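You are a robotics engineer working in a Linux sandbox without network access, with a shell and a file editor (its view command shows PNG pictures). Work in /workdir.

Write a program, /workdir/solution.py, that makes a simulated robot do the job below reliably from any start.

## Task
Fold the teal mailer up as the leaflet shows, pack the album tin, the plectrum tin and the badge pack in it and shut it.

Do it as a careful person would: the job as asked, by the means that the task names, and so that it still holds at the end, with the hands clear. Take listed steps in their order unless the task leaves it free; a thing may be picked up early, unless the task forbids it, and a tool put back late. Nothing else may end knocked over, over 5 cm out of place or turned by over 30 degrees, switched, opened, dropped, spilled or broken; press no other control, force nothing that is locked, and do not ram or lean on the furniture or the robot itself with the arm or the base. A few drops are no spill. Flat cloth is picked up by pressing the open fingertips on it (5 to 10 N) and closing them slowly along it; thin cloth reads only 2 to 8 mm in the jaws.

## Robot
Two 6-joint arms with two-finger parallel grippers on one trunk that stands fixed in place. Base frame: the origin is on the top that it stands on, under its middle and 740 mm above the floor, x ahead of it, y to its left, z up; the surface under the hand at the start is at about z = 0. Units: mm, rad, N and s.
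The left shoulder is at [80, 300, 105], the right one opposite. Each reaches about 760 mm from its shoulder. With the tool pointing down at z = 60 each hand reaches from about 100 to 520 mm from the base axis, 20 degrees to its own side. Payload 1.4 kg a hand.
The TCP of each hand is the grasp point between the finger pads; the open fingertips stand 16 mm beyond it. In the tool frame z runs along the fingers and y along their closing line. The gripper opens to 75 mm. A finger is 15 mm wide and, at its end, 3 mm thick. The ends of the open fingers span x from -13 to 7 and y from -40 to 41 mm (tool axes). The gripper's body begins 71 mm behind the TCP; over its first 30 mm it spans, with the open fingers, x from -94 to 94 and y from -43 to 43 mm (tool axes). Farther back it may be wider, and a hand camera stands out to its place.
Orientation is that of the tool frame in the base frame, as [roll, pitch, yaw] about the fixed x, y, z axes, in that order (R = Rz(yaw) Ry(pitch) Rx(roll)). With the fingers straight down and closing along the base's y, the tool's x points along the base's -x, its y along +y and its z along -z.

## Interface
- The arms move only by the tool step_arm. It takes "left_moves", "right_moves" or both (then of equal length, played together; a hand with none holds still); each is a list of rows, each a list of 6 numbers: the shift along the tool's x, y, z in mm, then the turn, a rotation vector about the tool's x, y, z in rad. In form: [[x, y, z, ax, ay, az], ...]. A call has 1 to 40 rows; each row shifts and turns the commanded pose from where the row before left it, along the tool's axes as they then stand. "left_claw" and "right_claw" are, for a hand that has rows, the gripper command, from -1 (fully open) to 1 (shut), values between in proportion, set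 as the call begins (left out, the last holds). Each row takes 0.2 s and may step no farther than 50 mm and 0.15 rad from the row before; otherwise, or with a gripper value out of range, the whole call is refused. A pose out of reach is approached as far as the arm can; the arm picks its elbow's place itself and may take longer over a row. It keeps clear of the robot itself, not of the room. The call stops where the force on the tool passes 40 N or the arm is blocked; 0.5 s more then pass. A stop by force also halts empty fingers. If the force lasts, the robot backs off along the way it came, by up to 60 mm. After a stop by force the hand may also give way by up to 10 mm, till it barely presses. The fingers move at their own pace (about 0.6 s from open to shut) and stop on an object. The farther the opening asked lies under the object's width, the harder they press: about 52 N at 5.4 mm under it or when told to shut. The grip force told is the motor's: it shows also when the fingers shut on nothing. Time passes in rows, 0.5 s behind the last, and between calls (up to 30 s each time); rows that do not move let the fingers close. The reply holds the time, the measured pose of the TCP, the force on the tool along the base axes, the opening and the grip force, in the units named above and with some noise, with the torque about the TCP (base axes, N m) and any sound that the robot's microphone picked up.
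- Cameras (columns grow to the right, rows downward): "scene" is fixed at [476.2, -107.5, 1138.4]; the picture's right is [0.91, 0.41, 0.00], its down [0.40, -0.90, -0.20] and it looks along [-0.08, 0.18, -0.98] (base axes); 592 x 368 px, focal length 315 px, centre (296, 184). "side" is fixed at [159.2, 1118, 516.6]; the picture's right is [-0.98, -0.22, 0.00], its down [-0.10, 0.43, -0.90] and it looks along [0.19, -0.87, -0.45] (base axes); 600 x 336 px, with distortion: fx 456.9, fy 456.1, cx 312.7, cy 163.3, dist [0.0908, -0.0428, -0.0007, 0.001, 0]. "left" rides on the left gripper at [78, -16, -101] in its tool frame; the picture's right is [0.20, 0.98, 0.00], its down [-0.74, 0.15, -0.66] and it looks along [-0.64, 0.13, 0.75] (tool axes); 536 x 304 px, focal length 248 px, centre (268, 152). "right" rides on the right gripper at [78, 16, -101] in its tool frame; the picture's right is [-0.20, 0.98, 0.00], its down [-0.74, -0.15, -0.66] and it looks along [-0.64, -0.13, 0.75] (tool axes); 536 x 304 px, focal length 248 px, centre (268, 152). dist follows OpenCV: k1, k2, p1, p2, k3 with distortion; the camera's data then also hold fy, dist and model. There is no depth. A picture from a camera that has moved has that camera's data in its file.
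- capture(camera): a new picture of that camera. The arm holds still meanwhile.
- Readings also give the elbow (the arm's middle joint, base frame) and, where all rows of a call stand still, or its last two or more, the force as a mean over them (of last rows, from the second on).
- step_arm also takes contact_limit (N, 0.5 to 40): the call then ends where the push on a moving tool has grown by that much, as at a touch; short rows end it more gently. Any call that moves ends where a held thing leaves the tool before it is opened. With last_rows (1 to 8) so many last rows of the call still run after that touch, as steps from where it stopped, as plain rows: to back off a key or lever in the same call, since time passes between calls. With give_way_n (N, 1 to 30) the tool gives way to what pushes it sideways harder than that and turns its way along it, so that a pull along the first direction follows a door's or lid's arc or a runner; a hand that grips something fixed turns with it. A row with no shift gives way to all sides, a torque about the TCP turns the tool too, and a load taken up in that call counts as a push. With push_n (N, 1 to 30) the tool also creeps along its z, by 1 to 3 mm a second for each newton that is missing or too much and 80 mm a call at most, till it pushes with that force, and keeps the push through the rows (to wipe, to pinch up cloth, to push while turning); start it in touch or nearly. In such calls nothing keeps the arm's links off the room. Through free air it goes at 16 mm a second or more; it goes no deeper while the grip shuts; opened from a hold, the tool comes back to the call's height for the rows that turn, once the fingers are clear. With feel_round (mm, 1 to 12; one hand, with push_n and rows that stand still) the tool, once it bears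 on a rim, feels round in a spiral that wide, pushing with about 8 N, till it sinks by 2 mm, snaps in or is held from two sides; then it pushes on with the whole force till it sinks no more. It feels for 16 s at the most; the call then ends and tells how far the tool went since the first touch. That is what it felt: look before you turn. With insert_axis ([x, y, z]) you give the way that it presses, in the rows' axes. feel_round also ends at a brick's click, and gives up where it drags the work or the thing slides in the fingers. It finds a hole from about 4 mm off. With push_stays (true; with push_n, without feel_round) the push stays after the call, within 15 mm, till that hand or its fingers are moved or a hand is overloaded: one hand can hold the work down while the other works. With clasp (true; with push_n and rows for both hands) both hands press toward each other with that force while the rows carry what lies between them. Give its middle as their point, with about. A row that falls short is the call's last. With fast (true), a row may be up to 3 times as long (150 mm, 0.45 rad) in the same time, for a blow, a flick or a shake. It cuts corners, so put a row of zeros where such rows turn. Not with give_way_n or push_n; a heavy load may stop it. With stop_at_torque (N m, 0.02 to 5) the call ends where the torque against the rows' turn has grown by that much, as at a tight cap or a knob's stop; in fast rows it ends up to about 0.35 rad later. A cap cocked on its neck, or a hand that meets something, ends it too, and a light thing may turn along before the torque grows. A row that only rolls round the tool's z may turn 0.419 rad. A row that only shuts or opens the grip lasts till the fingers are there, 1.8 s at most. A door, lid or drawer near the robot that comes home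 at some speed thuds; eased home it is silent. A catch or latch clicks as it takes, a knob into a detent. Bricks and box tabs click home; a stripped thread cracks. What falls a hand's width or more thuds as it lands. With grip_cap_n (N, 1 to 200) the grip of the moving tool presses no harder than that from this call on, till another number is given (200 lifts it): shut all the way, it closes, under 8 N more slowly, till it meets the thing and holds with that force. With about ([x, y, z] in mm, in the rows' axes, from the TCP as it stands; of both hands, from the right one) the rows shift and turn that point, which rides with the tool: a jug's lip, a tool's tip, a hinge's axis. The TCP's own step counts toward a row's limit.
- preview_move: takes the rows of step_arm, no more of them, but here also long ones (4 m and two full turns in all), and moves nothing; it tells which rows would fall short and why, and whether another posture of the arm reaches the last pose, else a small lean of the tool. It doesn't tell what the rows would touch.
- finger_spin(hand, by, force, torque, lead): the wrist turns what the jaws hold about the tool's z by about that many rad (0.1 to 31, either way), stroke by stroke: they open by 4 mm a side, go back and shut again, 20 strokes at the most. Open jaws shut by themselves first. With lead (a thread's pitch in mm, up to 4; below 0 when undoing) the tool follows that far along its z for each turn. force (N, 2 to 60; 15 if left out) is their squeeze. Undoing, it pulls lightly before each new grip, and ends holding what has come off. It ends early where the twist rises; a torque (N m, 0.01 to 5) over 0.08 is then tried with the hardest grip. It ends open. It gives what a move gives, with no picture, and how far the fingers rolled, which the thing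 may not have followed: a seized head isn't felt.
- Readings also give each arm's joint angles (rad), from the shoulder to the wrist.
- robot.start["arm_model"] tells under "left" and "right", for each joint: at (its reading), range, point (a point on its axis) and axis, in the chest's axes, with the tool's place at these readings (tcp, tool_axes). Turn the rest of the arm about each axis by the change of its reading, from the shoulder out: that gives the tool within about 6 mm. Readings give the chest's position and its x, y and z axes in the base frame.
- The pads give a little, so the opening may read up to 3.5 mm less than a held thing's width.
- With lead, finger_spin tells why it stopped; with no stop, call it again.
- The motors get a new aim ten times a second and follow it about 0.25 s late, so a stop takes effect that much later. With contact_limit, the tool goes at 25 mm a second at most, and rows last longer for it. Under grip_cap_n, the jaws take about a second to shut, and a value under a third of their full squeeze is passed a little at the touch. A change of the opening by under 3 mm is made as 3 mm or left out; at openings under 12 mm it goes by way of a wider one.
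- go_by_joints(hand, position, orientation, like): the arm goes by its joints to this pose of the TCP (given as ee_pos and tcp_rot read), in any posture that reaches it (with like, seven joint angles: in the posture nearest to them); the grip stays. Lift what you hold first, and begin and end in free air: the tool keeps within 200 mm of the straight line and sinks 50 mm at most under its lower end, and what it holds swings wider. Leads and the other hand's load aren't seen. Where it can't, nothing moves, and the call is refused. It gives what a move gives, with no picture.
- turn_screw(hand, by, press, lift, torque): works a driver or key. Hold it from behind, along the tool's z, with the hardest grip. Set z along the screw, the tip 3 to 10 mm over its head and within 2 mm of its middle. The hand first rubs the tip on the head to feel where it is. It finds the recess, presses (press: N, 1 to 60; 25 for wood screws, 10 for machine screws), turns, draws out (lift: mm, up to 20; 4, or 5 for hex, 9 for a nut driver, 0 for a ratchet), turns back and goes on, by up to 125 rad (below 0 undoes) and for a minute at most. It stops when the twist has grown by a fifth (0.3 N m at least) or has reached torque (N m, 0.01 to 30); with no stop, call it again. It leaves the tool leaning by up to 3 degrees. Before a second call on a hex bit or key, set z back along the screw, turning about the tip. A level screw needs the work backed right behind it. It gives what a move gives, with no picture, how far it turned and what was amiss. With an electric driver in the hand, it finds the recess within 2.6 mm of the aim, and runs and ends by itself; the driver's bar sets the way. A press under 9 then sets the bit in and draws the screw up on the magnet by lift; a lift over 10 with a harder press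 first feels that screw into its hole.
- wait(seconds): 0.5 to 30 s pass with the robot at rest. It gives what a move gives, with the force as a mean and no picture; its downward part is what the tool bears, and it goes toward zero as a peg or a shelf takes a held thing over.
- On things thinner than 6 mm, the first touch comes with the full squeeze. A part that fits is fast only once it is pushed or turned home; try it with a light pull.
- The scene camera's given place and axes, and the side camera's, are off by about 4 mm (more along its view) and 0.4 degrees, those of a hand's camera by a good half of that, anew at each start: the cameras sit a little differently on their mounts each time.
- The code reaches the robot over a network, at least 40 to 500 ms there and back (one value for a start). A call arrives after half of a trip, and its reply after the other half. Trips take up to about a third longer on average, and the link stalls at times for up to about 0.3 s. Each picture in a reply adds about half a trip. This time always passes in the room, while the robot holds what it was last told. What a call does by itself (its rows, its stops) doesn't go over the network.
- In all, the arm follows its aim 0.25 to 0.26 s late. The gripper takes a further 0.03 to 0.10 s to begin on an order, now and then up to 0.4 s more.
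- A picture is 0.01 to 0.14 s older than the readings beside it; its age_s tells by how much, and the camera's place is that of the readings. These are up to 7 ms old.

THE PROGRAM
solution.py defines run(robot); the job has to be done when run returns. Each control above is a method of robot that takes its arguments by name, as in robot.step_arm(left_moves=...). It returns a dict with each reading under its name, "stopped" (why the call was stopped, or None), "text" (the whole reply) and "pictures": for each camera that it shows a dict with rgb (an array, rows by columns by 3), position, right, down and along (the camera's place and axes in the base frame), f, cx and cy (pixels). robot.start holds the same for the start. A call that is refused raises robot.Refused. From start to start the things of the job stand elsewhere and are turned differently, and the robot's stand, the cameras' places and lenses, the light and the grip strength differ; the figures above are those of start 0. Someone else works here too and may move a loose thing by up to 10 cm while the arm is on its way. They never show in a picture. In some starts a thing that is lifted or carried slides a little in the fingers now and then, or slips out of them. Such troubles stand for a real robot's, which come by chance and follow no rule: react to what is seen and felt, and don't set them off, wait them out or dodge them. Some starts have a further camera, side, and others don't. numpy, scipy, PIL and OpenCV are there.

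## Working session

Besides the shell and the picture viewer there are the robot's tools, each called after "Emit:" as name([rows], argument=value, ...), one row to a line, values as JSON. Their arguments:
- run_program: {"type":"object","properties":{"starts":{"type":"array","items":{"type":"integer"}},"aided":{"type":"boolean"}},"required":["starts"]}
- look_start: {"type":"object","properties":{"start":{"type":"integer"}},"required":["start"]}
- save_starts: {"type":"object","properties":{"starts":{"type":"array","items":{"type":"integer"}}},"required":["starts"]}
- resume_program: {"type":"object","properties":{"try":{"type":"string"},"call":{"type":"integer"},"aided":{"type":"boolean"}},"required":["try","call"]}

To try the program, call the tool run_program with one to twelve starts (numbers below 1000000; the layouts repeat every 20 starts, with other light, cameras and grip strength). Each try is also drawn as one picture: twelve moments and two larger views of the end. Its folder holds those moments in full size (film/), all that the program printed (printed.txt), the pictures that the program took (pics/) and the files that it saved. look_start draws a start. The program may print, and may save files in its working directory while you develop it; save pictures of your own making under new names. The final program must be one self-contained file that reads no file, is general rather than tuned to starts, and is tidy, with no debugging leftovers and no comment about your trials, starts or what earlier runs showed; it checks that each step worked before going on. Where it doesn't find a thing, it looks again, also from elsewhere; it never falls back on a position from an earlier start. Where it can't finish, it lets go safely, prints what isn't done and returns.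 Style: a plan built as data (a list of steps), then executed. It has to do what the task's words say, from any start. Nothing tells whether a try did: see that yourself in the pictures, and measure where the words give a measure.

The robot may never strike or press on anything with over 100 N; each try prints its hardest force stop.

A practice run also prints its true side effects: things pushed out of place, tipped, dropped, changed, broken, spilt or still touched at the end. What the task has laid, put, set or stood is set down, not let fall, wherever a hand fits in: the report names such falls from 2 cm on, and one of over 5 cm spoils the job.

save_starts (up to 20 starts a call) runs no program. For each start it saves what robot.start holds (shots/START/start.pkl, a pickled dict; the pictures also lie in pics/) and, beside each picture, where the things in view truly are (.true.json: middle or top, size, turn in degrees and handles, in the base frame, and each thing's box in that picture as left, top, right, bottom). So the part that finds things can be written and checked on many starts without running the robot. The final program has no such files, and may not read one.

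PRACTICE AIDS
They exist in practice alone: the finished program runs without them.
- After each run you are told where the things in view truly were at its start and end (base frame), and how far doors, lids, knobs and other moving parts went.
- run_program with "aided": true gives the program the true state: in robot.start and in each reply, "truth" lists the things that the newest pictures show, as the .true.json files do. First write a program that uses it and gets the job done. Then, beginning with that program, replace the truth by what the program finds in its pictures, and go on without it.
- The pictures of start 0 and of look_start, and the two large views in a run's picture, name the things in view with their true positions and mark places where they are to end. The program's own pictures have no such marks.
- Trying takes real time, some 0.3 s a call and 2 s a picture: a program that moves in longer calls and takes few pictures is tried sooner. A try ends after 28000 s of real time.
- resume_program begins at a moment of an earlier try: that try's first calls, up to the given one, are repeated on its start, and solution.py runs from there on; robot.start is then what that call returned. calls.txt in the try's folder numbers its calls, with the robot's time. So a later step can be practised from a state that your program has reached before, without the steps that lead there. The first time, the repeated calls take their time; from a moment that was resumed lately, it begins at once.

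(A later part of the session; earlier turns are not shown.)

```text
truly, parts that move: teal mailer right inner wall turns from 90 (shut) to 0 (open) degrees: 0 at the start, 0 to 108.2 on the way, 99.2 at the end; teal mailer right wall top turns from 90 (shut) to 0 (open) degrees: 0 at the start, 0 to 98 on the way, 80.2 at the end; teal mailer right outer wall turns from 90 (shut) to 0 (open) degrees: -0 at the start, -0 to 90.3 on the way, 89.7 at the end; teal mailer left inner wall turns from 90 (shut) to 0 (open) degrees: 0 at the start, 0 to 108.5 on the way, 99 at the end; teal mailer right front ear turns from 90 (shut) to 0 (open) degrees: -0 at the start, -35 to 166.7 on the way, 89.5 at the end; teal mailer right back ear turns from 90 (shut) to 0 (open) degrees: 0 at the start, -34.5 to 171.8 on the way, 89.5 at the end; teal mailer left wall top turns from 90 (shut) to 0 (open) degrees: 0 at the start, 0 to 98.3 on the way, 80.4 at the end; teal mailer left outer wall turns from 90 (shut) to 0 (open) degrees: -0 at the start, -0.1 to 90 on the way, 89.7 at the end
Trying to pack the badge pack: the badge pack lies outside the box.
Trying to pack the badge pack: there is no room for the right hand.
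Trying to pack the badge pack: there is no room for the right hand.
Not done: pack the badge pack; fold the left wing; fold the right wing; tuck the flap in; shut the lid

start 107: the program ran to its end; ended at 928 s after 496 calls; force stops 0; side effects: none; picture: runs/075_start107/film.png
truly, at the start (base frame, mm): teal mailer middle [304.0, 211.0, 2.0], turned 156.0 degrees; album tin middle [331.0, -138.0, 8.0], turned -143.0 degrees; teal mailer inside top [302.0, 208.0, 3.0], turned 156.0 degrees; plectrum tin middle [627.0, -93.0, 8.0], turned 142.0 degrees; badge pack middle [508.0, -142.0, 8.0], turned 30.0 degrees; teal mailer front wall middle [343.0, 298.0, 2.0], turned to 0.0 degrees (shut 90.0, open 0.0); teal mailer left front ear middle [453.0, 247.0, 2.0], turned to -0.0 degrees (shut 90.0, open 0.0); teal mailer left outer wall middle [427.0, 156.0, 2.0], turned to -0.0 degrees (shut 90.0, open 0.0); teal mailer left wall top middle [463.0, 140.0, 2.0], turned to 0.0 degrees (shut 90.0, open 0.0); teal mailer right front ear middle [232.0, 347.0, 2.0], turned to -0.0 degrees (shut 90.0, open 0.0); teal mailer left inner wall middle [499.0, 124.0, 2.0], turned to 0.0 degrees (shut 90.0, open 0.0); teal mailer back wall middle [265.0, 124.0, 2.0], turned to -0.0 degrees (shut 90.0, open 0.0); teal mailer right outer wall middle [181.0, 266.0, 2.0], turned to -0.0 degrees (shut 90.0, open 0.0); teal mailer left back ear middle [376.0, 76.0, 2.0], turned to 0.0 degrees (shut 90.0, open 0.0); teal mailer right wall top middle [144.0, 283.0, 2.0], turned to 0.0 degrees (shut 90.0, open 0.0); teal mailer right back ear middle [155.0, 175.0, 2.0], turned to 0.0 degrees (shut 90.0, open 0.0)
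truly, at the end (base frame, mm): teal mailer middle [328.0, -25.0, 2.0], turned -88.0 degrees; album tin middle [335.0, -25.0, 11.0], turned -178.0 degrees; plectrum tin middle [338.0, -24.0, 27.0], turned -178.0 degrees; badge pack middle [336.0, -26.0, 43.0], turned 1.0 degrees; teal mailer right wall top middle [331.0, -120.0, 75.0], turned to 81.5 degrees (shut 90.0, open 0.0); teal mailer right front ear middle [298.0, -121.0, 37.0], turned to 89.5 degrees (shut 90.0, open 0.0); teal mailer right outer wall middle [331.0, -123.0, 38.0], turned to 89.7 degrees (shut 90.0, open 0.0); teal mailer right inner wall middle [331.0, -116.0, 40.0], turned to 97.9 degrees (shut 90.0, open 0.0); teal mailer right lid wing middle [332.0, -112.0, 45.0], turned to 89.2 degrees (shut 90.0, open 0.0); mailer leaflet middle [629.0, 505.0, 133.0], turned -90.0 degrees; teal mailer left wall top middle [325.0, 70.0, 75.0], turned to 80.8 degrees (shut 90.0, open 0.0); teal mailer left outer wall middle [325.0, 73.0, 38.0], turned to 89.7 degrees (shut 90.0, open 0.0); teal mailer left front ear middle [292.0, 69.0, 37.0], turned to 89.5 degrees (shut 90.0, open 0.0); teal mailer left inner wall middle [325.0, 66.0, 40.0], turned to 98.6 degrees (shut 90.0, open 0.0); teal mailer left back ear middle [357.0, 71.0, 36.0], turned to 89.5 degrees (shut 90.0, open 0.0); teal mailer left lid wing middle [327.0, 56.0, 46.0], turned to 103.2 degrees (shut 90.0, open 0.0)
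truly, parts that move: teal mailer front wall turns from 90 (shut) to 0 (open) degrees: 0 at the start, 0 to 148.9 on the way, 89.3 at the end; teal mailer left front ear turns from 90 (shut) to 0 (open) degrees: -0 at the start, -32.6 to 169.6 on the way, 89.5 at the end; teal mailer left outer wall turns from 90 (shut) to 0 (open) degrees: -0 at the start, -0.1 to 90.3 on the way, 89.7 at the end; teal mailer left wall top turns from 90 (shut) to 0 (open) degrees: 0 at the start, 0 to 98.2 on the way, 80.8 at the end; teal mailer right front ear turns from 90 (shut) to 0 (open) degrees: -0 at the start, -32.6 to 164 on the way, 89.5 at the end; teal mailer left inner wall turns from 90 (shut) to 0 (open) degrees: 0 at the start, 0 to 107.1 on the way, 98.6 at the end; teal mailer back wall turns from 90 (shut) to 0 (open) degrees: -0 at the start, -0.1 to 150.9 on the way, 91 at the end; teal mailer right outer wall turns from 90 (shut) to 0 (open) degrees: -0 at the start, -0 to 90.3 on the way, 89.7 at the end
The mailer is folded, packed and shut.

start 108: the program ran to its end; ended at 840 s after 457 calls; force stops 0; side effects: none; picture: runs/075_start108/film.png
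truly, at the start (base frame, mm): teal mailer middle [257.0, 158.0, 2.0], turned 8.0 degrees; album tin middle [126.0, -158.0, 8.0], turned 173.0 degrees; teal mailer inside top [257.0, 162.0, 3.0], turned 8.0 degrees; plectrum tin middle [274.0, -218.0, 8.0], turned 149.0 degrees; badge pack middle [250.0, -64.0, 8.0], turned -37.0 degrees; teal mailer right outer wall middle [391.0, 176.0, 2.0], turned to -0.0 degrees (shut 90.0, open 0.0); teal mailer right back ear middle [365.0, 267.0, 2.0], turned to 0.0 degrees (shut 90.0, open 0.0); teal mailer right wall top middle [431.0, 181.0, 2.0], turned to 0.0 degrees (shut 90.0, open 0.0); teal mailer right inner wall middle [470.0, 187.0, 2.0], turned to 0.0 degrees (shut 90.0, open 0.0); teal mailer right front ear middle [390.0, 81.0, 2.0], turned to -0.0 degrees (shut 90.0, open 0.0); teal mailer right lid wing middle [345.0, 361.0, 2.0], turned to 0.0 degrees (shut 90.0, open 0.0); teal mailer back wall middle [244.0, 252.0, 2.0], turned to -0.0 degrees (shut 90.0, open 0.0); teal mailer front wall middle [270.0, 63.0, 2.0], turned to 0.0 degrees (shut 90.0, open 0.0); teal mailer lid middle [232.0, 345.0, 2.0], turned to -0.0 degrees (shut 90.0, open 0.0); teal mailer left back ear middle [124.0, 235.0, 2.0], turned to 0.0 degrees (shut 90.0, open 0.0); teal mailer tuck flap middle [220.0, 435.0, 2.0], turned to -0.0 degrees (shut 90.0, open 0.0)
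truly, at the end (base frame, mm): teal mailer middle [329.0, -55.0, 2.0], turned -86.0 degrees; album tin middle [337.0, -54.0, 11.0], turned 4.0 degrees; teal mailer inside top [333.0, -55.0, 3.0], turned -86.0 degrees; plectrum tin middle [337.0, -53.0, 27.0], turned -176.0 degrees; badge pack middle [340.0, -55.0, 43.0], turned 5.0 degrees; mailer leaflet middle [490.0, 556.0, 133.0], turned -87.0 degrees; teal mailer right wall top middle [336.0, -150.0, 75.0], turned to 79.8 degrees (shut 90.0, open 0.0); teal mailer right front ear middle [304.0, -152.0, 37.0], turned to 89.5 degrees (shut 90.0, open 0.0); teal mailer right outer wall middle [337.0, -153.0, 38.0], turned to 89.7 degrees (shut 90.0, open 0.0); teal mailer right inner wall middle [336.0, -146.0, 40.0], turned to 99.5 degrees (shut 90.0, open 0.0); teal mailer right lid wing middle [337.0, -142.0, 45.0], turned to 89.2 degrees (shut 90.0, open 0.0); teal mailer right back ear middle [368.0, -147.0, 36.0], turned to 89.5 degrees (shut 90.0, open 0.0); teal mailer front wall middle [270.0, -60.0, 38.0], turned to 89.3 degrees (shut 90.0, open 0.0); teal mailer lid middle [329.0, -55.0, 72.0], turned to 91.3 degrees (shut 90.0, open 0.0); teal mailer tuck flap middle [273.0, -59.0, 37.0], turned to 88.4 degrees (shut 90.0, open 0.0); teal mailer left wall top middle [322.0, 40.0, 75.0], turned to 80.9 degrees (shut 90.0, open 0.0)
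truly, parts that move: teal mailer right outer wall turns from 90 (shut) to 0 (open) degrees: -0 at the start, -0 to 90.3 on the way, 89.7 at the end; teal mailer right back ear turns from 90 (shut) to 0 (open) degrees: 0 at the start, -65.5 to 172 on the way, 89.5 at the end; teal mailer right wall top turns from 90 (shut) to 0 (open) degrees: 0 at the start, 0 to 93.9 on the way, 79.8 at the end; teal mailer right inner wall turns from 90 (shut) to 0 (open) degrees: 0 at the start, 0 to 106.7 on the way, 99.5 at the end; teal mailer right front ear turns from 90 (shut) to 0 (open) degrees: -0 at the start, -36.8 to 164.2 on the way, 89.5 at the end; teal mailer right lid wing turns from 90 (shut) to 0 (open) degrees: 0 at the start, 0 to 111.5 on the way, 89.2 at the end; teal mailer back wall turns from 90 (shut) to 0 (open) degrees: -0 at the start, -0 to 159.4 on the way, 91 at the end; teal mailer front wall turns from 90 (shut) to 0 (open) degrees: 0 at the start, -0.2 to 150 on the way, 89.3 at the end
The mailer is folded, packed and shut.

start 109: the program ran to its end; ended at 858 s after 500 calls; force stops 0; side effects: none; picture: runs/075_start109/film.png
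truly, at the start (base frame, mm): teal mailer middle [393.0, 31.0, 2.0], turned -4.0 degrees; album tin middle [478.0, -208.0, 8.0], turned 162.0 degrees; teal mailer inside top [393.0, 35.0, 3.0], turned -4.0 degrees; plectrum tin middle [409.0, -322.0, 8.0], turned 169.0 degrees; badge pack middle [220.0, -146.0, 8.0], turned 78.0 degrees; teal mailer tuck flap middle [410.0, 310.0, 2.0], turned to -0.0 degrees (shut 90.0, open 0.0); teal mailer lid middle [404.0, 220.0, 2.0], turned to -0.0 degrees (shut 90.0, open 0.0); teal mailer left lid wing middle [290.0, 227.0, 2.0], turned to 0.0 degrees (shut 90.0, open 0.0); teal mailer right lid wing middle [518.0, 213.0, 2.0], turned to 0.0 degrees (shut 90.0, open 0.0); teal mailer back wall middle [399.0, 127.0, 2.0], turned to -0.0 degrees (shut 90.0, open 0.0); teal mailer left back ear middle [277.0, 133.0, 2.0], turned to 0.0 degrees (shut 90.0, open 0.0); teal mailer right back ear middle [520.0, 118.0, 2.0], turned to 0.0 degrees (shut 90.0, open 0.0); teal mailer front wall middle [387.0, -64.0, 2.0], turned to 0.0 degrees (shut 90.0, open 0.0); teal mailer right front ear middle [508.0, -70.0, 2.0], turned to -0.0 degrees (shut 90.0, open 0.0); teal mailer left front ear middle [266.0, -55.0, 2.0], turned to -0.0 degrees (shut 90.0, open 0.0); mailer leaflet middle [629.0, 505.0, 133.0], turned -90.0 degrees
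truly, at the end (base frame, mm): teal mailer middle [327.0, -33.0, 2.0], turned -89.0 degrees; album tin middle [336.0, -35.0, 11.0], turned -180.0 degrees; teal mailer inside top [331.0, -33.0, 3.0], turned -89.0 degrees; plectrum tin middle [338.0, -32.0, 27.0], turned 180.0 degrees; badge pack middle [336.0, -31.0, 43.0], turned 0.0 degrees; teal mailer right wall top middle [329.0, -128.0, 75.0], turned to 80.2 degrees (shut 90.0, open 0.0); teal mailer right front ear middle [296.0, -128.0, 37.0], turned to 89.5 degrees (shut 90.0, open 0.0); teal mailer right outer wall middle [329.0, -131.0, 38.0], turned to 89.7 degrees (shut 90.0, open 0.0); teal mailer right inner wall middle [329.0, -124.0, 40.0], turned to 99.1 degrees (shut 90.0, open 0.0); teal mailer right lid wing middle [330.0, -120.0, 45.0], turned to 89.2 degrees (shut 90.0, open 0.0); teal mailer right back ear middle [360.0, -128.0, 36.0], turned to 89.5 degrees (shut 90.0, open 0.0); mailer leaflet middle [629.0, 505.0, 133.0], turned -90.0 degrees; teal mailer left wall top middle [326.0, 62.0, 75.0], turned to 81.4 degrees (shut 90.0, open 0.0); teal mailer left outer wall middle [326.0, 66.0, 38.0], turned to 89.7 degrees (shut 90.0, open 0.0); teal mailer left front ear middle [293.0, 62.0, 37.0], turned to 89.5 degrees (shut 90.0, open 0.0); teal mailer left inner wall middle [326.0, 58.0, 40.0], turned to 98.0 degrees (shut 90.0, open 0.0)
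truly, parts that move: teal mailer tuck flap turns from 90 (shut) to 0 (open) degrees: -0 at the start, -0 to 119.7 on the way, 88.4 at the end; teal mailer lid turns from 90 (shut) to 0 (open) degrees: -0 at the start, -1.5 to 91.3 on the way, 91.3 at the end; teal mailer left lid wing turns from 90 (shut) to 0 (open) degrees: 0 at the start, -10 to 172 on the way, 103.2 at the end; teal mailer right lid wing turns from 90 (shut) to 0 (open) degrees: 0 at the start, 0 to 112.2 on the way, 89.2 at the end; teal mailer back wall turns from 90 (shut) to 0 (open) degrees: -0 at the start, -0.1 to 150.8 on the way, 91 at the end; teal mailer left back ear turns from 90 (shut) to 0 (open) degrees: 0 at the start, -34.8 to 148.2 on the way, 89.5 at the end; teal mailer right back ear turns from 90 (shut) to 0 (open) degrees: 0 at the start, -34.8 to 171.9 on the way, 89.5 at the end; teal mailer front wall turns from 90 (shut) to 0 (open) degrees: 0 at the start, 0 to 151.9 on the way, 89.3 at the end
The mailer is folded, packed and shut.

start 110: the program ran to its end; ended at 816 s after 497 calls; force stops 0; side effects: none; picture: runs/075_start110/film.png
truly, at the start (base frame, mm): teal mailer middle [328.0, 80.0, 2.0], turned 20.0 degrees; album tin middle [518.0, -331.0, 8.0], turned 165.0 degrees; teal mailer inside top [327.0, 84.0, 3.0], turned 20.0 degrees; plectrum tin middle [285.0, -162.0, 8.0], turned 111.0 degrees; badge pack middle [577.0, -73.0, 8.0], turned 48.0 degrees; teal mailer right lid wing middle [372.0, 297.0, 2.0], turned to 0.0 degrees (shut 90.0, open 0.0); teal mailer right back ear middle [411.0, 209.0, 2.0], turned to 0.0 degrees (shut 90.0, open 0.0); teal mailer lid middle [265.0, 258.0, 2.0], turned to -0.0 degrees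 (shut 90.0, open 0.0); teal mailer back wall middle [296.0, 170.0, 2.0], turned to -0.0 degrees (shut 90.0, open 0.0); teal mailer tuck flap middle [234.0, 343.0, 2.0], turned to -0.0 degrees (shut 90.0, open 0.0); teal mailer right outer wall middle [455.0, 125.0, 2.0], turned to -0.0 degrees (shut 90.0, open 0.0); teal mailer right wall top middle [493.0, 139.0, 2.0], turned to 0.0 degrees (shut 90.0, open 0.0); teal mailer right inner wall middle [530.0, 152.0, 2.0], turned to 0.0 degrees (shut 90.0, open 0.0); mailer leaflet middle [629.0, 455.0, 133.0], turned -90.0 degrees; teal mailer left lid wing middle [157.0, 220.0, 2.0], turned to 0.0 degrees (shut 90.0, open 0.0); teal mailer left back ear middle [182.0, 128.0, 2.0], turned to 0.0 degrees (shut 90.0, open 0.0)
truly, at the end (base frame, mm): teal mailer middle [335.0, -27.0, 2.0], turned -87.0 degrees; album tin middle [343.0, -26.0, 11.0], turned -177.0 degrees; teal mailer inside top [339.0, -27.0, 3.0], turned -87.0 degrees; plectrum tin middle [343.0, -25.0, 27.0], turned 2.0 degrees; badge pack middle [341.0, -24.0, 43.0], turned 3.0 degrees; teal mailer right wall top middle [340.0, -122.0, 75.0], turned to 79.9 degrees (shut 90.0, open 0.0); teal mailer right front ear middle [307.0, -124.0, 37.0], turned to 89.5 degrees (shut 90.0, open 0.0); teal mailer right outer wall middle [340.0, -126.0, 38.0], turned to 89.7 degrees (shut 90.0, open 0.0); teal mailer right inner wall middle [339.0, -119.0, 40.0], turned to 99.4 degrees (shut 90.0, open 0.0); teal mailer right lid wing middle [341.0, -115.0, 45.0], turned to 89.2 degrees (shut 90.0, open 0.0); teal mailer right back ear middle [371.0, -121.0, 36.0], turned to 89.5 degrees (shut 90.0, open 0.0); mailer leaflet middle [629.0, 455.0, 133.0],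 turned -90.0 degrees; bench video light middle [296.0, 760.0, 257.0], turned 54.0 degrees; teal mailer left wall top middle [330.0, 68.0, 75.0], turned to 80.1 degrees (shut 90.0, open 0.0); teal mailer left outer wall middle [330.0, 71.0, 38.0], turned to 89.7 degrees (shut 90.0, open 0.0); teal mailer left front ear middle [297.0, 66.0, 37.0], turned to 89.5 degrees (shut 90.0, open 0.0)
truly, parts that move: teal mailer right lid wing turns from 90 (shut) to 0 (open) degrees: 0 at the start, 0 to 110.7 on the way, 89.2 at the end; teal mailer right back ear turns from 90 (shut) to 0 (open) degrees: 0 at the start, -42.4 to 171.9 on the way, 89.5 at the end; teal mailer lid turns from 90 (shut) to 0 (open) degrees: -0 at the start, -2.8 to 91.3 on the way, 91.3 at the end; teal mailer back wall turns from 90 (shut) to 0 (open) degrees: -0 at the start, -0 to 152.8 on the way, 91 at the end; teal mailer tuck flap turns from 90 (shut) to 0 (open) degrees: -0 at the start, -0 to 129.7 on the way, 88.4 at the end; teal mailer right outer wall turns from 90 (shut) to 0 (open) degrees: -0 at the start, -0 to 90.1 on the way, 89.7 at the end; teal mailer right wall top turns from 90 (shut) to 0 (open) degrees: 0 at the start, -0.1 to 95.9 on the way, 79.9 at the end; teal mailer right inner wall turns from 90 (shut) to 0 (open) degrees: 0 at the start, -0.1 to 111.6 on the way, 99.4 at the end
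The mailer is folded, packed and shut.

start 111: the program ran to its end; ended at 1153 s after 539 calls; force stops 0; side effects: none; picture: runs/075_start111/film.png
truly, at the start (base frame, mm): teal mailer middle [382.0, 129.0, 2.0], turned 132.0 degrees; album tin middle [376.0, -341.0, 8.0], turned -127.0 degrees; teal mailer inside top [379.0, 127.0, 3.0], turned 132.0 degrees; plectrum tin middle [421.0, -141.0, 8.0], turned -82.0 degrees; badge pack middle [574.0, -215.0, 8.0], turned 76.0 degrees; teal mailer right front ear middle [372.0, 282.0, 2.0], turned to -0.0 degrees (shut 90.0, open 0.0); teal mailer front wall middle [453.0, 193.0, 2.0], turned to 0.0 degrees (shut 90.0, open 0.0); teal mailer right outer wall middle [293.0, 230.0, 2.0], turned to -0.0 degrees (shut 90.0, open 0.0); teal mailer right wall top middle [266.0, 260.0, 2.0], turned to 0.0 degrees (shut 90.0, open 0.0); teal mailer right inner wall middle [240.0, 289.0, 2.0], turned to 0.0 degrees (shut 90.0, open 0.0); teal mailer right back ear middle [231.0, 157.0, 2.0], turned to 0.0 degrees (shut 90.0, open 0.0); teal mailer left lid wing middle [317.0, -82.0, 2.0], turned to 0.0 degrees (shut 90.0, open 0.0); teal mailer left front ear middle [533.0, 101.0, 2.0], turned to -0.0 degrees (shut 90.0, open 0.0); teal mailer back wall middle [311.0, 66.0, 2.0], turned to -0.0 degrees (shut 90.0, open 0.0); mailer leaflet middle [629.0, 455.0, 133.0], turned -90.0 degrees; teal mailer left back ear middle [393.0, -24.0, 2.0], turned to 0.0 degrees (shut 90.0, open 0.0)
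truly, at the end (base frame, mm): teal mailer middle [333.0, -20.0, 2.0], turned -87.0 degrees; album tin middle [340.0, -22.0, 11.0], turned -177.0 degrees; teal mailer inside top [337.0, -20.0, 3.0], turned -87.0 degrees; plectrum tin middle [344.0, -20.0, 27.0], turned -177.0 degrees; badge pack middle [343.0, -19.0, 43.0], turned 3.0 degrees; teal mailer right wall top middle [338.0, -115.0, 75.0], turned to 79.9 degrees (shut 90.0, open 0.0); teal mailer right front ear middle [305.0, -117.0, 37.0], turned to 89.5 degrees (shut 90.0, open 0.0); teal mailer right outer wall middle [338.0, -118.0, 38.0], turned to 89.7 degrees (shut 90.0, open 0.0); teal mailer right inner wall middle [338.0, -111.0, 40.0], turned to 99.4 degrees (shut 90.0, open 0.0); teal mailer right lid wing middle [339.0, -107.0, 45.0], turned to 89.2 degrees (shut 90.0, open 0.0); teal mailer right back ear middle [370.0, -113.0, 36.0], turned to 89.5 degrees (shut 90.0, open 0.0); mailer leaflet middle [629.0, 455.0, 133.0], turned -90.0 degrees; bench video light middle [296.0, 760.0, 257.0], turned 54.0 degrees; teal mailer left wall top middle [327.0, 75.0, 75.0], turned to 82.7 degrees (shut 90.0, open 0.0); teal mailer left outer wall middle [327.0, 78.0, 38.0], turned to 89.7 degrees (shut 90.0, open 0.0); teal mailer left front ear middle [295.0, 73.0, 37.0], turned to 89.5 degrees (shut 90.0, open 0.0)
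truly, parts that move: teal mailer right front ear turns from 90 (shut) to 0 (open) degrees: -0 at the start, -36.1 to 166.8 on the way, 89.5 at the end; teal mailer front wall turns from 90 (shut) to 0 (open) degrees: 0 at the start, 0 to 150 on the way, 89.3 at the end; teal mailer right outer wall turns from 90 (shut) to 0 (open) degrees: -0 at the start, -0 to 90.3 on the way, 89.7 at the end; teal mailer right wall top turns from 90 (shut) to 0 (open) degrees: 0 at the start, 0 to 95.4 on the way, 79.9 at the end; teal mailer right inner wall turns from 90 (shut) to 0 (open) degrees: 0 at the start, -0.1 to 110.7 on the way, 99.4 at the end; teal mailer right back ear turns from 90 (shut) to 0 (open) degrees: 0 at the start, -36.9 to 171.7 on the way, 89.5 at the end; teal mailer left lid wing turns from 90 (shut) to 0 (open) degrees: 0 at the start, -6.5 to 172 on the way, 103.2 at the end; teal mailer left front ear turns from 90 (shut) to 0 (open) degrees: -0 at the start, -36.1 to 167.9 on the way, 89.5 at the end
The mailer is folded, packed and shut.

start 112: the program ran to its end; ended at 782 s after 435 calls; force stops 0; side effects: none; picture: runs/075_start112/film.png
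truly, at the start (base frame, mm): teal mailer middle [218.0, 58.0, 2.0], turned -3.0 degrees; album tin middle [245.0, -298.0, 8.0], turned -18.0 degrees; teal mailer inside top [218.0, 62.0, 3.0], turned -3.0 degrees; plectrum tin middle [413.0, -234.0, 8.0], turned 92.0 degrees; badge pack middle [429.0, -117.0, 8.0], turned 34.0 degrees; teal mailer right lid wing middle [342.0, 240.0, 2.0], turned to 0.0 degrees (shut 90.0, open 0.0); teal mailer right back ear middle [344.0, 145.0, 2.0], turned to 0.0 degrees (shut 90.0, open 0.0); teal mailer tuck flap middle [233.0, 337.0, 2.0], turned to -0.0 degrees (shut 90.0, open 0.0); teal mailer lid middle [228.0, 247.0, 2.0], turned to -0.0 degrees (shut 90.0, open 0.0); mailer leaflet middle [629.0, 405.0, 133.0], turned -90.0 degrees; teal mailer back wall middle [223.0, 153.0, 2.0], turned to -0.0 degrees (shut 90.0, open 0.0); teal mailer right wall top middle [392.0, 48.0, 2.0], turned to 0.0 degrees (shut 90.0, open 0.0); teal mailer right outer wall middle [352.0, 50.0, 2.0], turned to -0.0 degrees (shut 90.0, open 0.0); teal mailer right inner wall middle [431.0, 46.0, 2.0], turned to 0.0 degrees (shut 90.0, open 0.0); teal mailer right front ear middle [334.0, -43.0, 2.0], turned to -0.0 degrees (shut 90.0, open 0.0); teal mailer left lid wing middle [114.0, 253.0, 2.0], turned to 0.0 degrees (shut 90.0, open 0.0)
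truly, at the end (base frame, mm): teal mailer middle [335.0, -14.0, 2.0], turned -88.0 degrees; album tin middle [339.0, -16.0, 11.0], turned 2.0 degrees; teal mailer inside top [339.0, -14.0, 3.0], turned -88.0 degrees; plectrum tin middle [342.0, -14.0, 27.0], turned -178.0 degrees; badge pack middle [344.0, -13.0, 43.0], turned 3.0 degrees; bench video light middle [296.0, 710.0, 257.0], turned 54.0 degrees; teal mailer right wall top middle [338.0, -109.0, 75.0], turned to 81.2 degrees (shut 90.0, open 0.0); teal mailer right front ear middle [306.0, -110.0, 37.0], turned to 89.5 degrees (shut 90.0, open 0.0); teal mailer right outer wall middle [339.0, -112.0, 38.0], turned to 89.7 degrees (shut 90.0, open 0.0); teal mailer right inner wall middle [338.0, -105.0, 40.0], turned to 98.2 degrees (shut 90.0, open 0.0); teal mailer right lid wing middle [340.0, -101.0, 45.0], turned to 89.2 degrees (shut 90.0, open 0.0); teal mailer right back ear middle [370.0, -108.0, 36.0], turned to 89.5 degrees (shut 90.0, open 0.0); mailer leaflet middle [629.0, 405.0, 133.0], turned -90.0 degrees; teal mailer left wall top middle [332.0, 81.0, 75.0], turned to 80.5 degrees (shut 90.0, open 0.0); teal mailer left outer wall middle [332.0, 85.0, 38.0], turned to 89.7 degrees (shut 90.0, open 0.0); teal mailer left front ear middle [299.0, 80.0, 37.0], turned to 89.5 degrees (shut 90.0, open 0.0)
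truly, parts that move: teal mailer right lid wing turns from 90 (shut) to 0 (open) degrees: 0 at the start, 0 to 106.4 on the way, 89.2 at the end; teal mailer right back ear turns from 90 (shut) to 0 (open) degrees: 0 at the start, -37.2 to 171.8 on the way, 89.5 at the end; teal mailer tuck flap turns from 90 (shut) to 0 (open) degrees: -0 at the start, -0 to 132.1 on the way, 88.4 at the end; teal mailer lid turns from 90 (shut) to 0 (open) degrees: -0 at the start, -1.5 to 91.3 on the way, 91.3 at the end; teal mailer back wall turns from 90 (shut) to 0 (open) degrees: -0 at the start, -0 to 151.4 on the way, 91 at the end; teal mailer right wall top turns from 90 (shut) to 0 (open) degrees: 0 at the start, 0 to 99.3 on the way, 81.2 at the end; teal mailer right outer wall turns from 90 (shut) to 0 (open) degrees: -0 at the start, -0.1 to 90.3 on the way, 89.7 at the end; teal mailer right inner wall turns from 90 (shut) to 0 (open) degrees: 0 at the start, 0 to 108.8 on the way, 98.2 at the end
The mailer is folded, packed and shut.

start 113: the program ran to its end; ended at 944 s after 488 calls; force stops 0; side effects: none; picture: runs/075_start113/film.png
truly, at the start (base frame, mm): teal mailer middle [221.0, 106.0, 2.0], turned -137.0 degrees; album tin middle [172.0, -215.0, 8.0], turned 159.0 degrees; teal mailer inside top [224.0, 103.0, 3.0], turned -137.0 degrees; plectrum tin middle [321.0, -294.0, 8.0], turned -130.0 degrees; badge pack middle [573.0, -65.0, 8.0], turned 34.0 degrees; teal mailer left inner wall middle [378.0, 251.0, 2.0], turned to 0.0 degrees (shut 90.0, open 0.0); teal mailer left wall top middle [350.0, 225.0, 2.0], turned to 0.0 degrees (shut 90.0, open 0.0); teal mailer left outer wall middle [320.0, 198.0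, 2.0], turned to -0.0 degrees (shut 90.0, open 0.0); teal mailer left front ear middle [246.0, 258.0, 2.0], turned to -0.0 degrees (shut 90.0, open 0.0); teal mailer left back ear middle [374.0, 119.0, 2.0], turned to 0.0 degrees (shut 90.0, open 0.0); teal mailer tuck flap middle [411.0, -99.0, 2.0], turned to -0.0 degrees (shut 90.0, open 0.0); teal mailer right lid wing middle [266.0, -110.0, 2.0], turned to 0.0 degrees (shut 90.0, open 0.0); teal mailer left lid wing middle [434.0, 45.0, 2.0], turned to 0.0 degrees (shut 90.0, open 0.0); teal mailer lid middle [350.0, -33.0, 2.0], turned to -0.0 degrees (shut 90.0, open 0.0); teal mailer front wall middle [157.0, 176.0, 2.0], turned to 0.0 degrees (shut 90.0, open 0.0); teal mailer back wall middle [286.0, 36.0, 2.0], turned to -0.0 degrees (shut 90.0, open 0.0)
truly, at the end (base frame, mm): teal mailer middle [311.0, -30.0, 2.0], turned -88.0 degrees; album tin middle [319.0, -30.0, 11.0], turned -178.0 degrees; teal mailer inside top [315.0, -29.0, 3.0], turned -88.0 degrees; plectrum tin middle [321.0, -35.0, 27.0], turned -178.0 degrees; badge pack middle [324.0, -32.0, 43.0], turned 2.0 degrees; teal mailer right wall top middle [314.0, -125.0, 75.0], turned to 80.2 degrees (shut 90.0, open 0.0); teal mailer right outer wall middle [314.0, -128.0, 38.0], turned to 89.7 degrees (shut 90.0, open 0.0); teal mailer right inner wall middle [314.0, -121.0, 40.0], turned to 99.2 degrees (shut 90.0, open 0.0); teal mailer right lid wing middle [315.0, -117.0, 45.0], turned to 89.2 degrees (shut 90.0, open 0.0); teal mailer right back ear middle [346.0, -124.0, 36.0], turned to 89.5 degrees (shut 90.0, open 0.0); mailer leaflet middle [629.0, 505.0, 133.0], turned -90.0 degrees; teal mailer left wall top middle [308.0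, 66.0, 75.0], turned to 80.7 degrees (shut 90.0, open 0.0); teal mailer left outer wall middle [308.0, 69.0, 38.0], turned to 89.7 degrees (shut 90.0, open 0.0); teal mailer left front ear middle [275.0, 64.0, 37.0], turned to 89.5 degrees (shut 90.0, open 0.0); teal mailer left inner wall middle [308.0, 62.0, 40.0], turned to 98.7 degrees (shut 90.0, open 0.0); teal mailer left back ear middle [340.0, 67.0, 36.0], turned to 89.5 degrees (shut 90.0, open 0.0)
truly, parts that move: teal mailer left inner wall turns from 90 (shut) to 0 (open) degrees: 0 at the start, -0.1 to 111.9 on the way, 98.7 at the end; teal mailer left wall top turns from 90 (shut) to 0 (open) degrees: 0 at the start, 0 to 98.2 on the way, 80.7 at the end; teal mailer left outer wall turns from 90 (shut) to 0 (open) degrees: -0 at the start, -0.1 to 90.3 on the way, 89.7 at the end; teal mailer left front ear turns from 90 (shut) to 0 (open) degrees: -0 at the start, -46.5 to 168.4 on the way, 89.5 at the end; teal mailer left back ear turns from 90 (shut) to 0 (open) degrees: 0 at the start, -34.8 to 163.7 on the way, 89.5 at the end; teal mailer tuck flap turns from 90 (shut) to 0 (open) degrees: -0 at the start, -0 to 120.6 on the way, 88.4 at the end; teal mailer right lid wing turns from 90 (shut) to 0 (open) degrees: 0 at the start, 0 to 107.7 on the way, 89.2 at the end; teal mailer left lid wing turns from 90 (shut) to 0 (open) degrees: 0 at the start, -6.9 to 172 on the way, 103.2 at the end
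The mailer is folded, packed and shut.

start 114: the program ran to its end; ended at 878 s after 500 calls; force stops 0; side effects: none; picture: runs/075_start114/film.png
truly, at the start (base frame, mm): teal mailer middle [185.0, 136.0, 2.0], turned 175.0 degrees; album tin middle [243.0, -288.0, 8.0], turned -178.0 degrees; teal mailer inside top [185.0, 132.0, 3.0], turned 175.0 degrees; plectrum tin middle [354.0, -378.0, 8.0], turned 104.0 degrees; badge pack middle [346.0, -175.0, 8.0], turned -4.0 degrees; teal mailer left front ear middle [314.0, 220.0, 2.0], turned to -0.0 degrees (shut 90.0, open 0.0); teal mailer left inner wall middle [399.0, 119.0, 2.0], turned to 0.0 degrees (shut 90.0, open 0.0); teal mailer left wall top middle [360.0, 122.0, 2.0], turned to 0.0 degrees (shut 90.0, open 0.0); teal mailer left outer wall middle [320.0, 125.0, 2.0], turned to -0.0 degrees (shut 90.0, open 0.0); mailer leaflet middle [579.0, 455.0, 133.0], turned -90.0 degrees; teal mailer front wall middle [193.0, 231.0, 2.0], turned to 0.0 degrees (shut 90.0, open 0.0); teal mailer left lid wing middle [284.0, -62.0, 2.0], turned to 0.0 degrees (shut 90.0, open 0.0); teal mailer left back ear middle [299.0, 32.0, 2.0], turned to 0.0 degrees (shut 90.0, open 0.0); teal mailer tuck flap middle [163.0, -143.0, 2.0], turned to -0.0 degrees (shut 90.0, open 0.0); teal mailer right front ear middle [72.0, 240.0, 2.0], turned to -0.0 degrees (shut 90.0, open 0.0); teal mailer lid middle [170.0, -53.0, 2.0], turned to -0.0 degrees (shut 90.0, open 0.0)
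truly, at the end (base frame, mm): teal mailer middle [335.0, -21.0, 2.0], turned -87.0 degrees; album tin middle [343.0, -23.0, 11.0], turned -176.0 degrees; teal mailer inside top [339.0, -21.0, 3.0], turned -87.0 degrees; plectrum tin middle [345.0, -22.0, 27.0], turned -177.0 degrees; badge pack middle [347.0, -22.0, 43.0], turned 3.0 degrees; mailer leaflet middle [579.0, 455.0, 133.0], turned -90.0 degrees; teal mailer right wall top middle [340.0, -116.0, 75.0], turned to 80.2 degrees (shut 90.0, open 0.0); teal mailer right outer wall middle [340.0, -120.0, 38.0], turned to 89.7 degrees (shut 90.0, open 0.0); teal mailer right inner wall middle [340.0, -113.0, 40.0], turned to 99.2 degrees (shut 90.0, open 0.0); teal mailer right lid wing middle [341.0, -109.0, 45.0], turned to 89.2 degrees (shut 90.0, open 0.0); teal mailer right back ear middle [372.0, -115.0, 36.0], turned to 89.5 degrees (shut 90.0, open 0.0); bench video light middle [246.0, 760.0, 257.0], turned 54.0 degrees; teal mailer left wall top middle [330.0, 74.0, 75.0], turned to 82.3 degrees (shut 90.0, open 0.0); teal mailer left outer wall middle [329.0, 77.0, 38.0], turned to 89.7 degrees (shut 90.0, open 0.0); teal mailer left front ear middle [297.0, 72.0, 37.0], turned to 89.5 degrees (shut 90.0, open 0.0); teal mailer left inner wall middle [330.0, 70.0, 39.0], turned to 97.1 degrees (shut 90.0, open 0.0)
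truly, parts that move: teal mailer left front ear turns from 90 (shut) to 0 (open) degrees: -0 at the start, -32.6 to 165.8 on the way, 89.5 at the end; teal mailer left inner wall turns from 90 (shut) to 0 (open) degrees: 0 at the start, 0 to 107.8 on the way, 97.1 at the end; teal mailer left wall top turns from 90 (shut) to 0 (open) degrees: 0 at the start, 0 to 98.2 on the way, 82.3 at the end; teal mailer left outer wall turns from 90 (shut) to 0 (open) degrees: -0 at the start, -0.1 to 90.3 on the way, 89.7 at the end; teal mailer front wall turns from 90 (shut) to 0 (open) degrees: 0 at the start, 0 to 148.9 on the way, 89.3 at the end; teal mailer left lid wing turns from 90 (shut) to 0 (open) degrees: 0 at the start, -0.6 to 172 on the way, 103.2 at the end; teal mailer left back ear turns from 90 (shut) to 0 (open) degrees: 0 at the start, -34.9 to 170.8 on the way, 89.5 at the end; teal mailer tuck flap turns from 90 (shut) to 0 (open) degrees: -0 at the start, -0 to 128.2 on the way, 88.4 at the end
The mailer is folded, packed and shut.

start 115: the program ran to its end; ended at 1084 s after 489 calls; force stops 1, the hardest at 40 N; side effects: none; picture: runs/075_start115/film.png
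truly, at the start (base frame, mm): teal mailer middle [346.0, 16.0, 2.0], turned 37.0 degrees; album tin middle [278.0, -255.0, 8.0], turned -164.0 degrees; teal mailer inside top [343.0, 20.0, 3.0], turned 37.0 degrees; plectrum tin middle [376.0, -351.0, 8.0], turned 163.0 degrees; badge pack middle [472.0, -194.0, 8.0], turned -41.0 degrees; teal mailer right lid wing middle [322.0, 236.0, 2.0], turned to 0.0 degrees (shut 90.0, open 0.0); teal mailer right back ear middle [385.0, 165.0, 2.0], turned to 0.0 degrees (shut 90.0, open 0.0); teal mailer left front ear middle [306.0, -132.0, 2.0], turned to -0.0 degrees (shut 90.0, open 0.0); teal mailer right inner wall middle [516.0, 146.0, 2.0], turned to 0.0 degrees (shut 90.0, open 0.0); teal mailer right wall top middle [485.0, 122.0, 2.0], turned to 0.0 degrees (shut 90.0, open 0.0); teal mailer right outer wall middle [453.0, 98.0, 2.0], turned to -0.0 degrees (shut 90.0, open 0.0); teal mailer lid middle [231.0, 167.0, 2.0], turned to -0.0 degrees (shut 90.0, open 0.0); teal mailer tuck flap middle [176.0, 239.0, 2.0], turned to -0.0 degrees (shut 90.0, open 0.0); teal mailer back wall middle [288.0, 93.0, 2.0], turned to -0.0 degrees (shut 90.0, open 0.0); teal mailer front wall middle [403.0, -59.0, 2.0], turned to 0.0 degrees (shut 90.0, open 0.0); teal mailer left outer wall middle [238.0, -65.0, 2.0], turned to -0.0 degrees (shut 90.0, open 0.0)
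truly, at the end (base frame, mm): teal mailer middle [312.0, -30.0, 2.0], turned -90.0 degrees; album tin middle [320.0, -31.0, 11.0], turned -180.0 degrees; plectrum tin middle [320.0, -28.0, 27.0], turned -180.0 degrees; badge pack middle [312.0, -29.0, 43.0], turned 0.0 degrees; teal mailer right wall top middle [313.0, -125.0, 75.0], turned to 81.2 degrees (shut 90.0, open 0.0); teal mailer right front ear middle [280.0, -125.0, 37.0], turned to 89.5 degrees (shut 90.0, open 0.0); teal mailer right outer wall middle [313.0, -128.0, 38.0], turned to 89.7 degrees (shut 90.0, open 0.0); teal mailer right inner wall middle [313.0, -121.0, 40.0], turned to 98.2 degrees (shut 90.0, open 0.0); teal mailer right lid wing middle [314.0, -117.0, 45.0], turned to 89.2 degrees (shut 90.0, open 0.0); teal mailer right back ear middle [345.0, -125.0, 36.0], turned to 89.5 degrees (shut 90.0, open 0.0); mailer leaflet middle [629.0, 505.0, 133.0], turned -90.0 degrees; teal mailer left wall top middle [312.0, 65.0, 75.0], turned to 80.9 degrees (shut 90.0, open 0.0); teal mailer left outer wall middle [312.0, 69.0, 38.0], turned to 89.7 degrees (shut 90.0, open 0.0); teal mailer left front ear middle [279.0, 65.0, 37.0], turned to 89.5 degrees (shut 90.0, open 0.0); teal mailer left inner wall middle [312.0, 61.0, 40.0], turned to 98.4 degrees (shut 90.0, open 0.0); teal mailer left back ear middle [344.0, 65.0, 36.0], turned to 89.5 degrees (shut 90.0, open 0.0)
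truly, parts that move: teal mailer right lid wing turns from 90 (shut) to 0 (open) degrees: 0 at the start, 0 to 110.6 on the way, 89.2 at the end; teal mailer right back ear turns from 90 (shut) to 0 (open) degrees: 0 at the start, -67.3 to 171.9 on the way, 89.5 at the end; teal mailer left front ear turns from 90 (shut) to 0 (open) degrees: -0 at the start, -36.3 to 170.3 on the way, 89.5 at the end; teal mailer right inner wall turns from 90 (shut) to 0 (open) degrees: 0 at the start, 0 to 110.4 on the way, 98.2 at the end; teal mailer right wall top turns from 90 (shut) to 0 (open) degrees: 0 at the start, 0 to 98.1 on the way, 81.2 at the end; teal mailer right outer wall turns from 90 (shut) to 0 (open) degrees: -0 at the start, -0 to 90.4 on the way, 89.7 at the end; teal mailer lid turns from 90 (shut) to 0 (open) degrees: -0 at the start, -17.4 to 91.3 on the way, 91.3 at the end; teal mailer tuck flap turns from 90 (shut) to 0 (open) degrees: -0 at the start, -0 to 120.3 on the way, 88.4 at the end
The mailer is folded, packed and shut.
```

```bash
cd /workdir; ls runs/075_start106/pics | grep png | tail -24 | tr '\n' ' '; echo; cat runs/075_start106/pics/$(ls runs/075_start106/pics | grep 'right.json' | tail -1); echo; sed -n 1,120p src/c_view.py
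```

```text
433_scene.png 435_right.png 441_right.png 442_scene.png 446_right.png 448_right.png 449_scene.png 450_scene.png 451_scene.png 453_right.png 454_scene.png 460_right.png 461_scene.png 465_right.png 471_right.png 472_scene.png 473_scene.png 474_scene.png 476_right.png 483_right.png 484_scene.png 485_scene.png 486_scene.png 488_right.png 
{"position": [158.7, -19.9, 201.2], "right": [0.1091, 0.9818, 0.1554], "down": [0.3905, -0.1861, 0.9016], "along": [0.9141, -0.0378, -0.4037], "f": 248.3, "cx": 268.0, "cy": 152.0, "age_s": 0.095}


# ---------------------------------------------------------------- pictures

TEAL = .13


class Camera:
    """Where a camera is believed to be, and the balls of the robot that may be in its way."""

    def __init__(self, name, picture):
        self.name, self.f = name, picture['f']
        self.centre, self.size = vec(picture['cx'], picture['cy']) - .5, np.array(picture['rgb'].shape[1::-1])
        self.told = (np.array(picture['position'], float),
                     squared_up(np.array([picture['right'], picture['down'], picture['along']]).T))
        self.place, self.axes = self.told
        self.joints = self.balls = None

    def project(self, points):
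        local = (points - self.place) @ self.axes
        depth = np.maximum(local[..., 2], 1)
        return self.centre + self.f * local[..., :2] / depth[..., None], local[..., 2]

    def rays(self, pixels):
        pixels = (np.asarray(pixels, float) - self.centre) / self.f
        return np.concatenate([pixels, np.ones_like(pixels[..., :1])], -1) @ self.axes.T

    def on_plane(self, pixels, height):
        rays = self.rays(pixels)
        return self.place + rays * (height - self.place[2]) / np.minimum(rays[..., 2:], -1e-3)

    def hidden(self, points):
        """Whether the robot may stand between the camera and each point."""
        centres, radii = self.balls
        ways, centres = points - self.place, centres - self.place
        far, spread = np.linalg.norm(ways, axis=1, keepdims=True), np.linalg.norm(centres, axis=1)
        radii = radii + 2.5 + .008 * spread
        centres, radii, spread = (a[spread > radii + 12] for a in (centres, radii, spread))
        along = ways / far @ centres.T
        return ((along > np.sqrt(spread ** 2 - radii ** 2)) & (along < far)).any(1)

    def outline(self, points):
        """The picture of a convex solid, cut off just before the camera."""
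        depth = self.project(points)[1] - 15
        front, behind = np.nonzero(depth > 0)[0], np.nonzero(depth <= 0)[0]
        cuts = [points[a] + (points[b] - points[a]) * depth[a] / (depth[a] - depth[b]) for a in front for b in behind]
        if len(front):
            return cv2.convexHull(self.project(np.array([*points[front], *cuts]))[0].astype(np.float32))[:, 0]

    def silhouette(self, solids, border=0):
        mask = np.zeros(self.size[::-1] + 2 * border, np.uint8)
        for hull in map(self.outline, solids):
            if hull is not None:
                cv2.fillConvexPoly(mask, ((hull + border) * 8).round().astype(np.int32), 1, shift=3)
        return mask


class View(Camera):
    """A picture, with how teal each pixel is."""

    def __init__(self, name, picture):
        super().__init__(name, picture)
        self.rgb = np.ascontiguousarray(picture['rgb'])
        if picture.get('dist') is not None:
            (cx, cy), f = self.centre, self.f
            lens = np.array([[f, 0, cx], [0, picture.get('fy', f), cy], [0, 0, 1]])
            plain = np.array([[f, 0, cx], [0, f, cy], [0, 0, 1]])
            self.rgb = cv2.undistort(self.rgb, lens, np.array(picture['dist']), None, plain)
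        red, green, blue = cv2.split(cv2.GaussianBlur(self.rgb.astype(np.float32), (0, 0), .6))
        self.excess = green - red - np.maximum(blue - 1.15 * green, 0) * 1.5
        self.teal = self.excess / (green + red + 12)
        self.covered = None

    def evidence(self, mask):
        """+1 in the mask, 0 where the robot may hide what is sought, -1 elsewhere."""
        if self.covered is None:
            columns, rows = (np.arange(2.5, n, 6) for n in self.size)
            points = self.place + 2000 * self.rays(np.stack(np.meshgrid(columns, rows), -1).reshape(-1, 2))
            coarse = self.hidden(points).reshape(len(rows), -1).astype(np.uint8)
            self.covered = cv2.resize(cv2.dilate(coarse, np.ones((2, 2))), tuple(self.size)) > 0
        return np.where(mask, 1, np.where(self.covered, 0, -1)).astype(np.float32)

    def card(self, mailer, border=0):
        return self.silhouette([slab.corners @ R.T + t for slab, R, t in mailer.slabs], border)

    def best_shift(self, mailer, reach):
        """The shift in pixels that lays the mailer's silhouette best on the teal, and its score."""
        card = self.card(mailer, reach).astype(np.float32)
        template = 2 * card - cv2.dilate(card, np.ones((9, 9)))
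        _, best, _, where = cv2.minMaxLoc(cv2.matchTemplate(template, self.evidence(self.teal > TEAL), cv2.TM_CCORR))
        return reach - vec(*where), best

    def sample(self, image, pixels):
        pixels = pixels.astype(np.float32)
        return cv2.remap(image, pixels[..., 0], pixels[..., 1], cv2.INTER_LINEAR, borderMode=cv2.BORDER_REPLICATE)


def far_edge(view):
    """How far ahead the table ends: where the colour changes all across it. None if the view does not show that."""
    xs = np.arange(500, 820, 4)
    grid = np.array([[(x, y, 0) for y in range(-440, 181, 10)] for x in xs])
    pixels, depth = view.project(grid)
    shown = (depth > 40) & (pixels > 1).all(2) & (pixels < view.size - 2).all(2)
    shown &= ~view.hidden(grid.reshape(-1, 3)).reshape(shown.shape)
    colours = view.sample(view.rgb, pixels).astype(float)
    change = apart(colours[6:], colours[:-6]) / (apart(colours[:-6], 0) + 20)
    scores = [np.percentile(row[both], 25) if both.sum() > 18 else 0
              for row, both in zip(change, shown[6:] & shown[:-6])]
    return np.mean(xs[3:-3][scores > .8 * np.max(scores)]) if np.max(scores) > .14 else None


class Edges:
    """The points where a camera should see teal end: against the room, or at the brown cut of the card."""

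    def __init__(self, camera, mailer, crease=None):
        self.camera, self.mailer = camera, mailer
        rows = []
        for index, (panel, R, t) in enumerate(mailer.slabs):
            if crease is None or crease in panel.hangs_on:
                face, count = R[:, 2] * np.sign((camera.place - t) @ R[:, 2]), len(panel.points)
```

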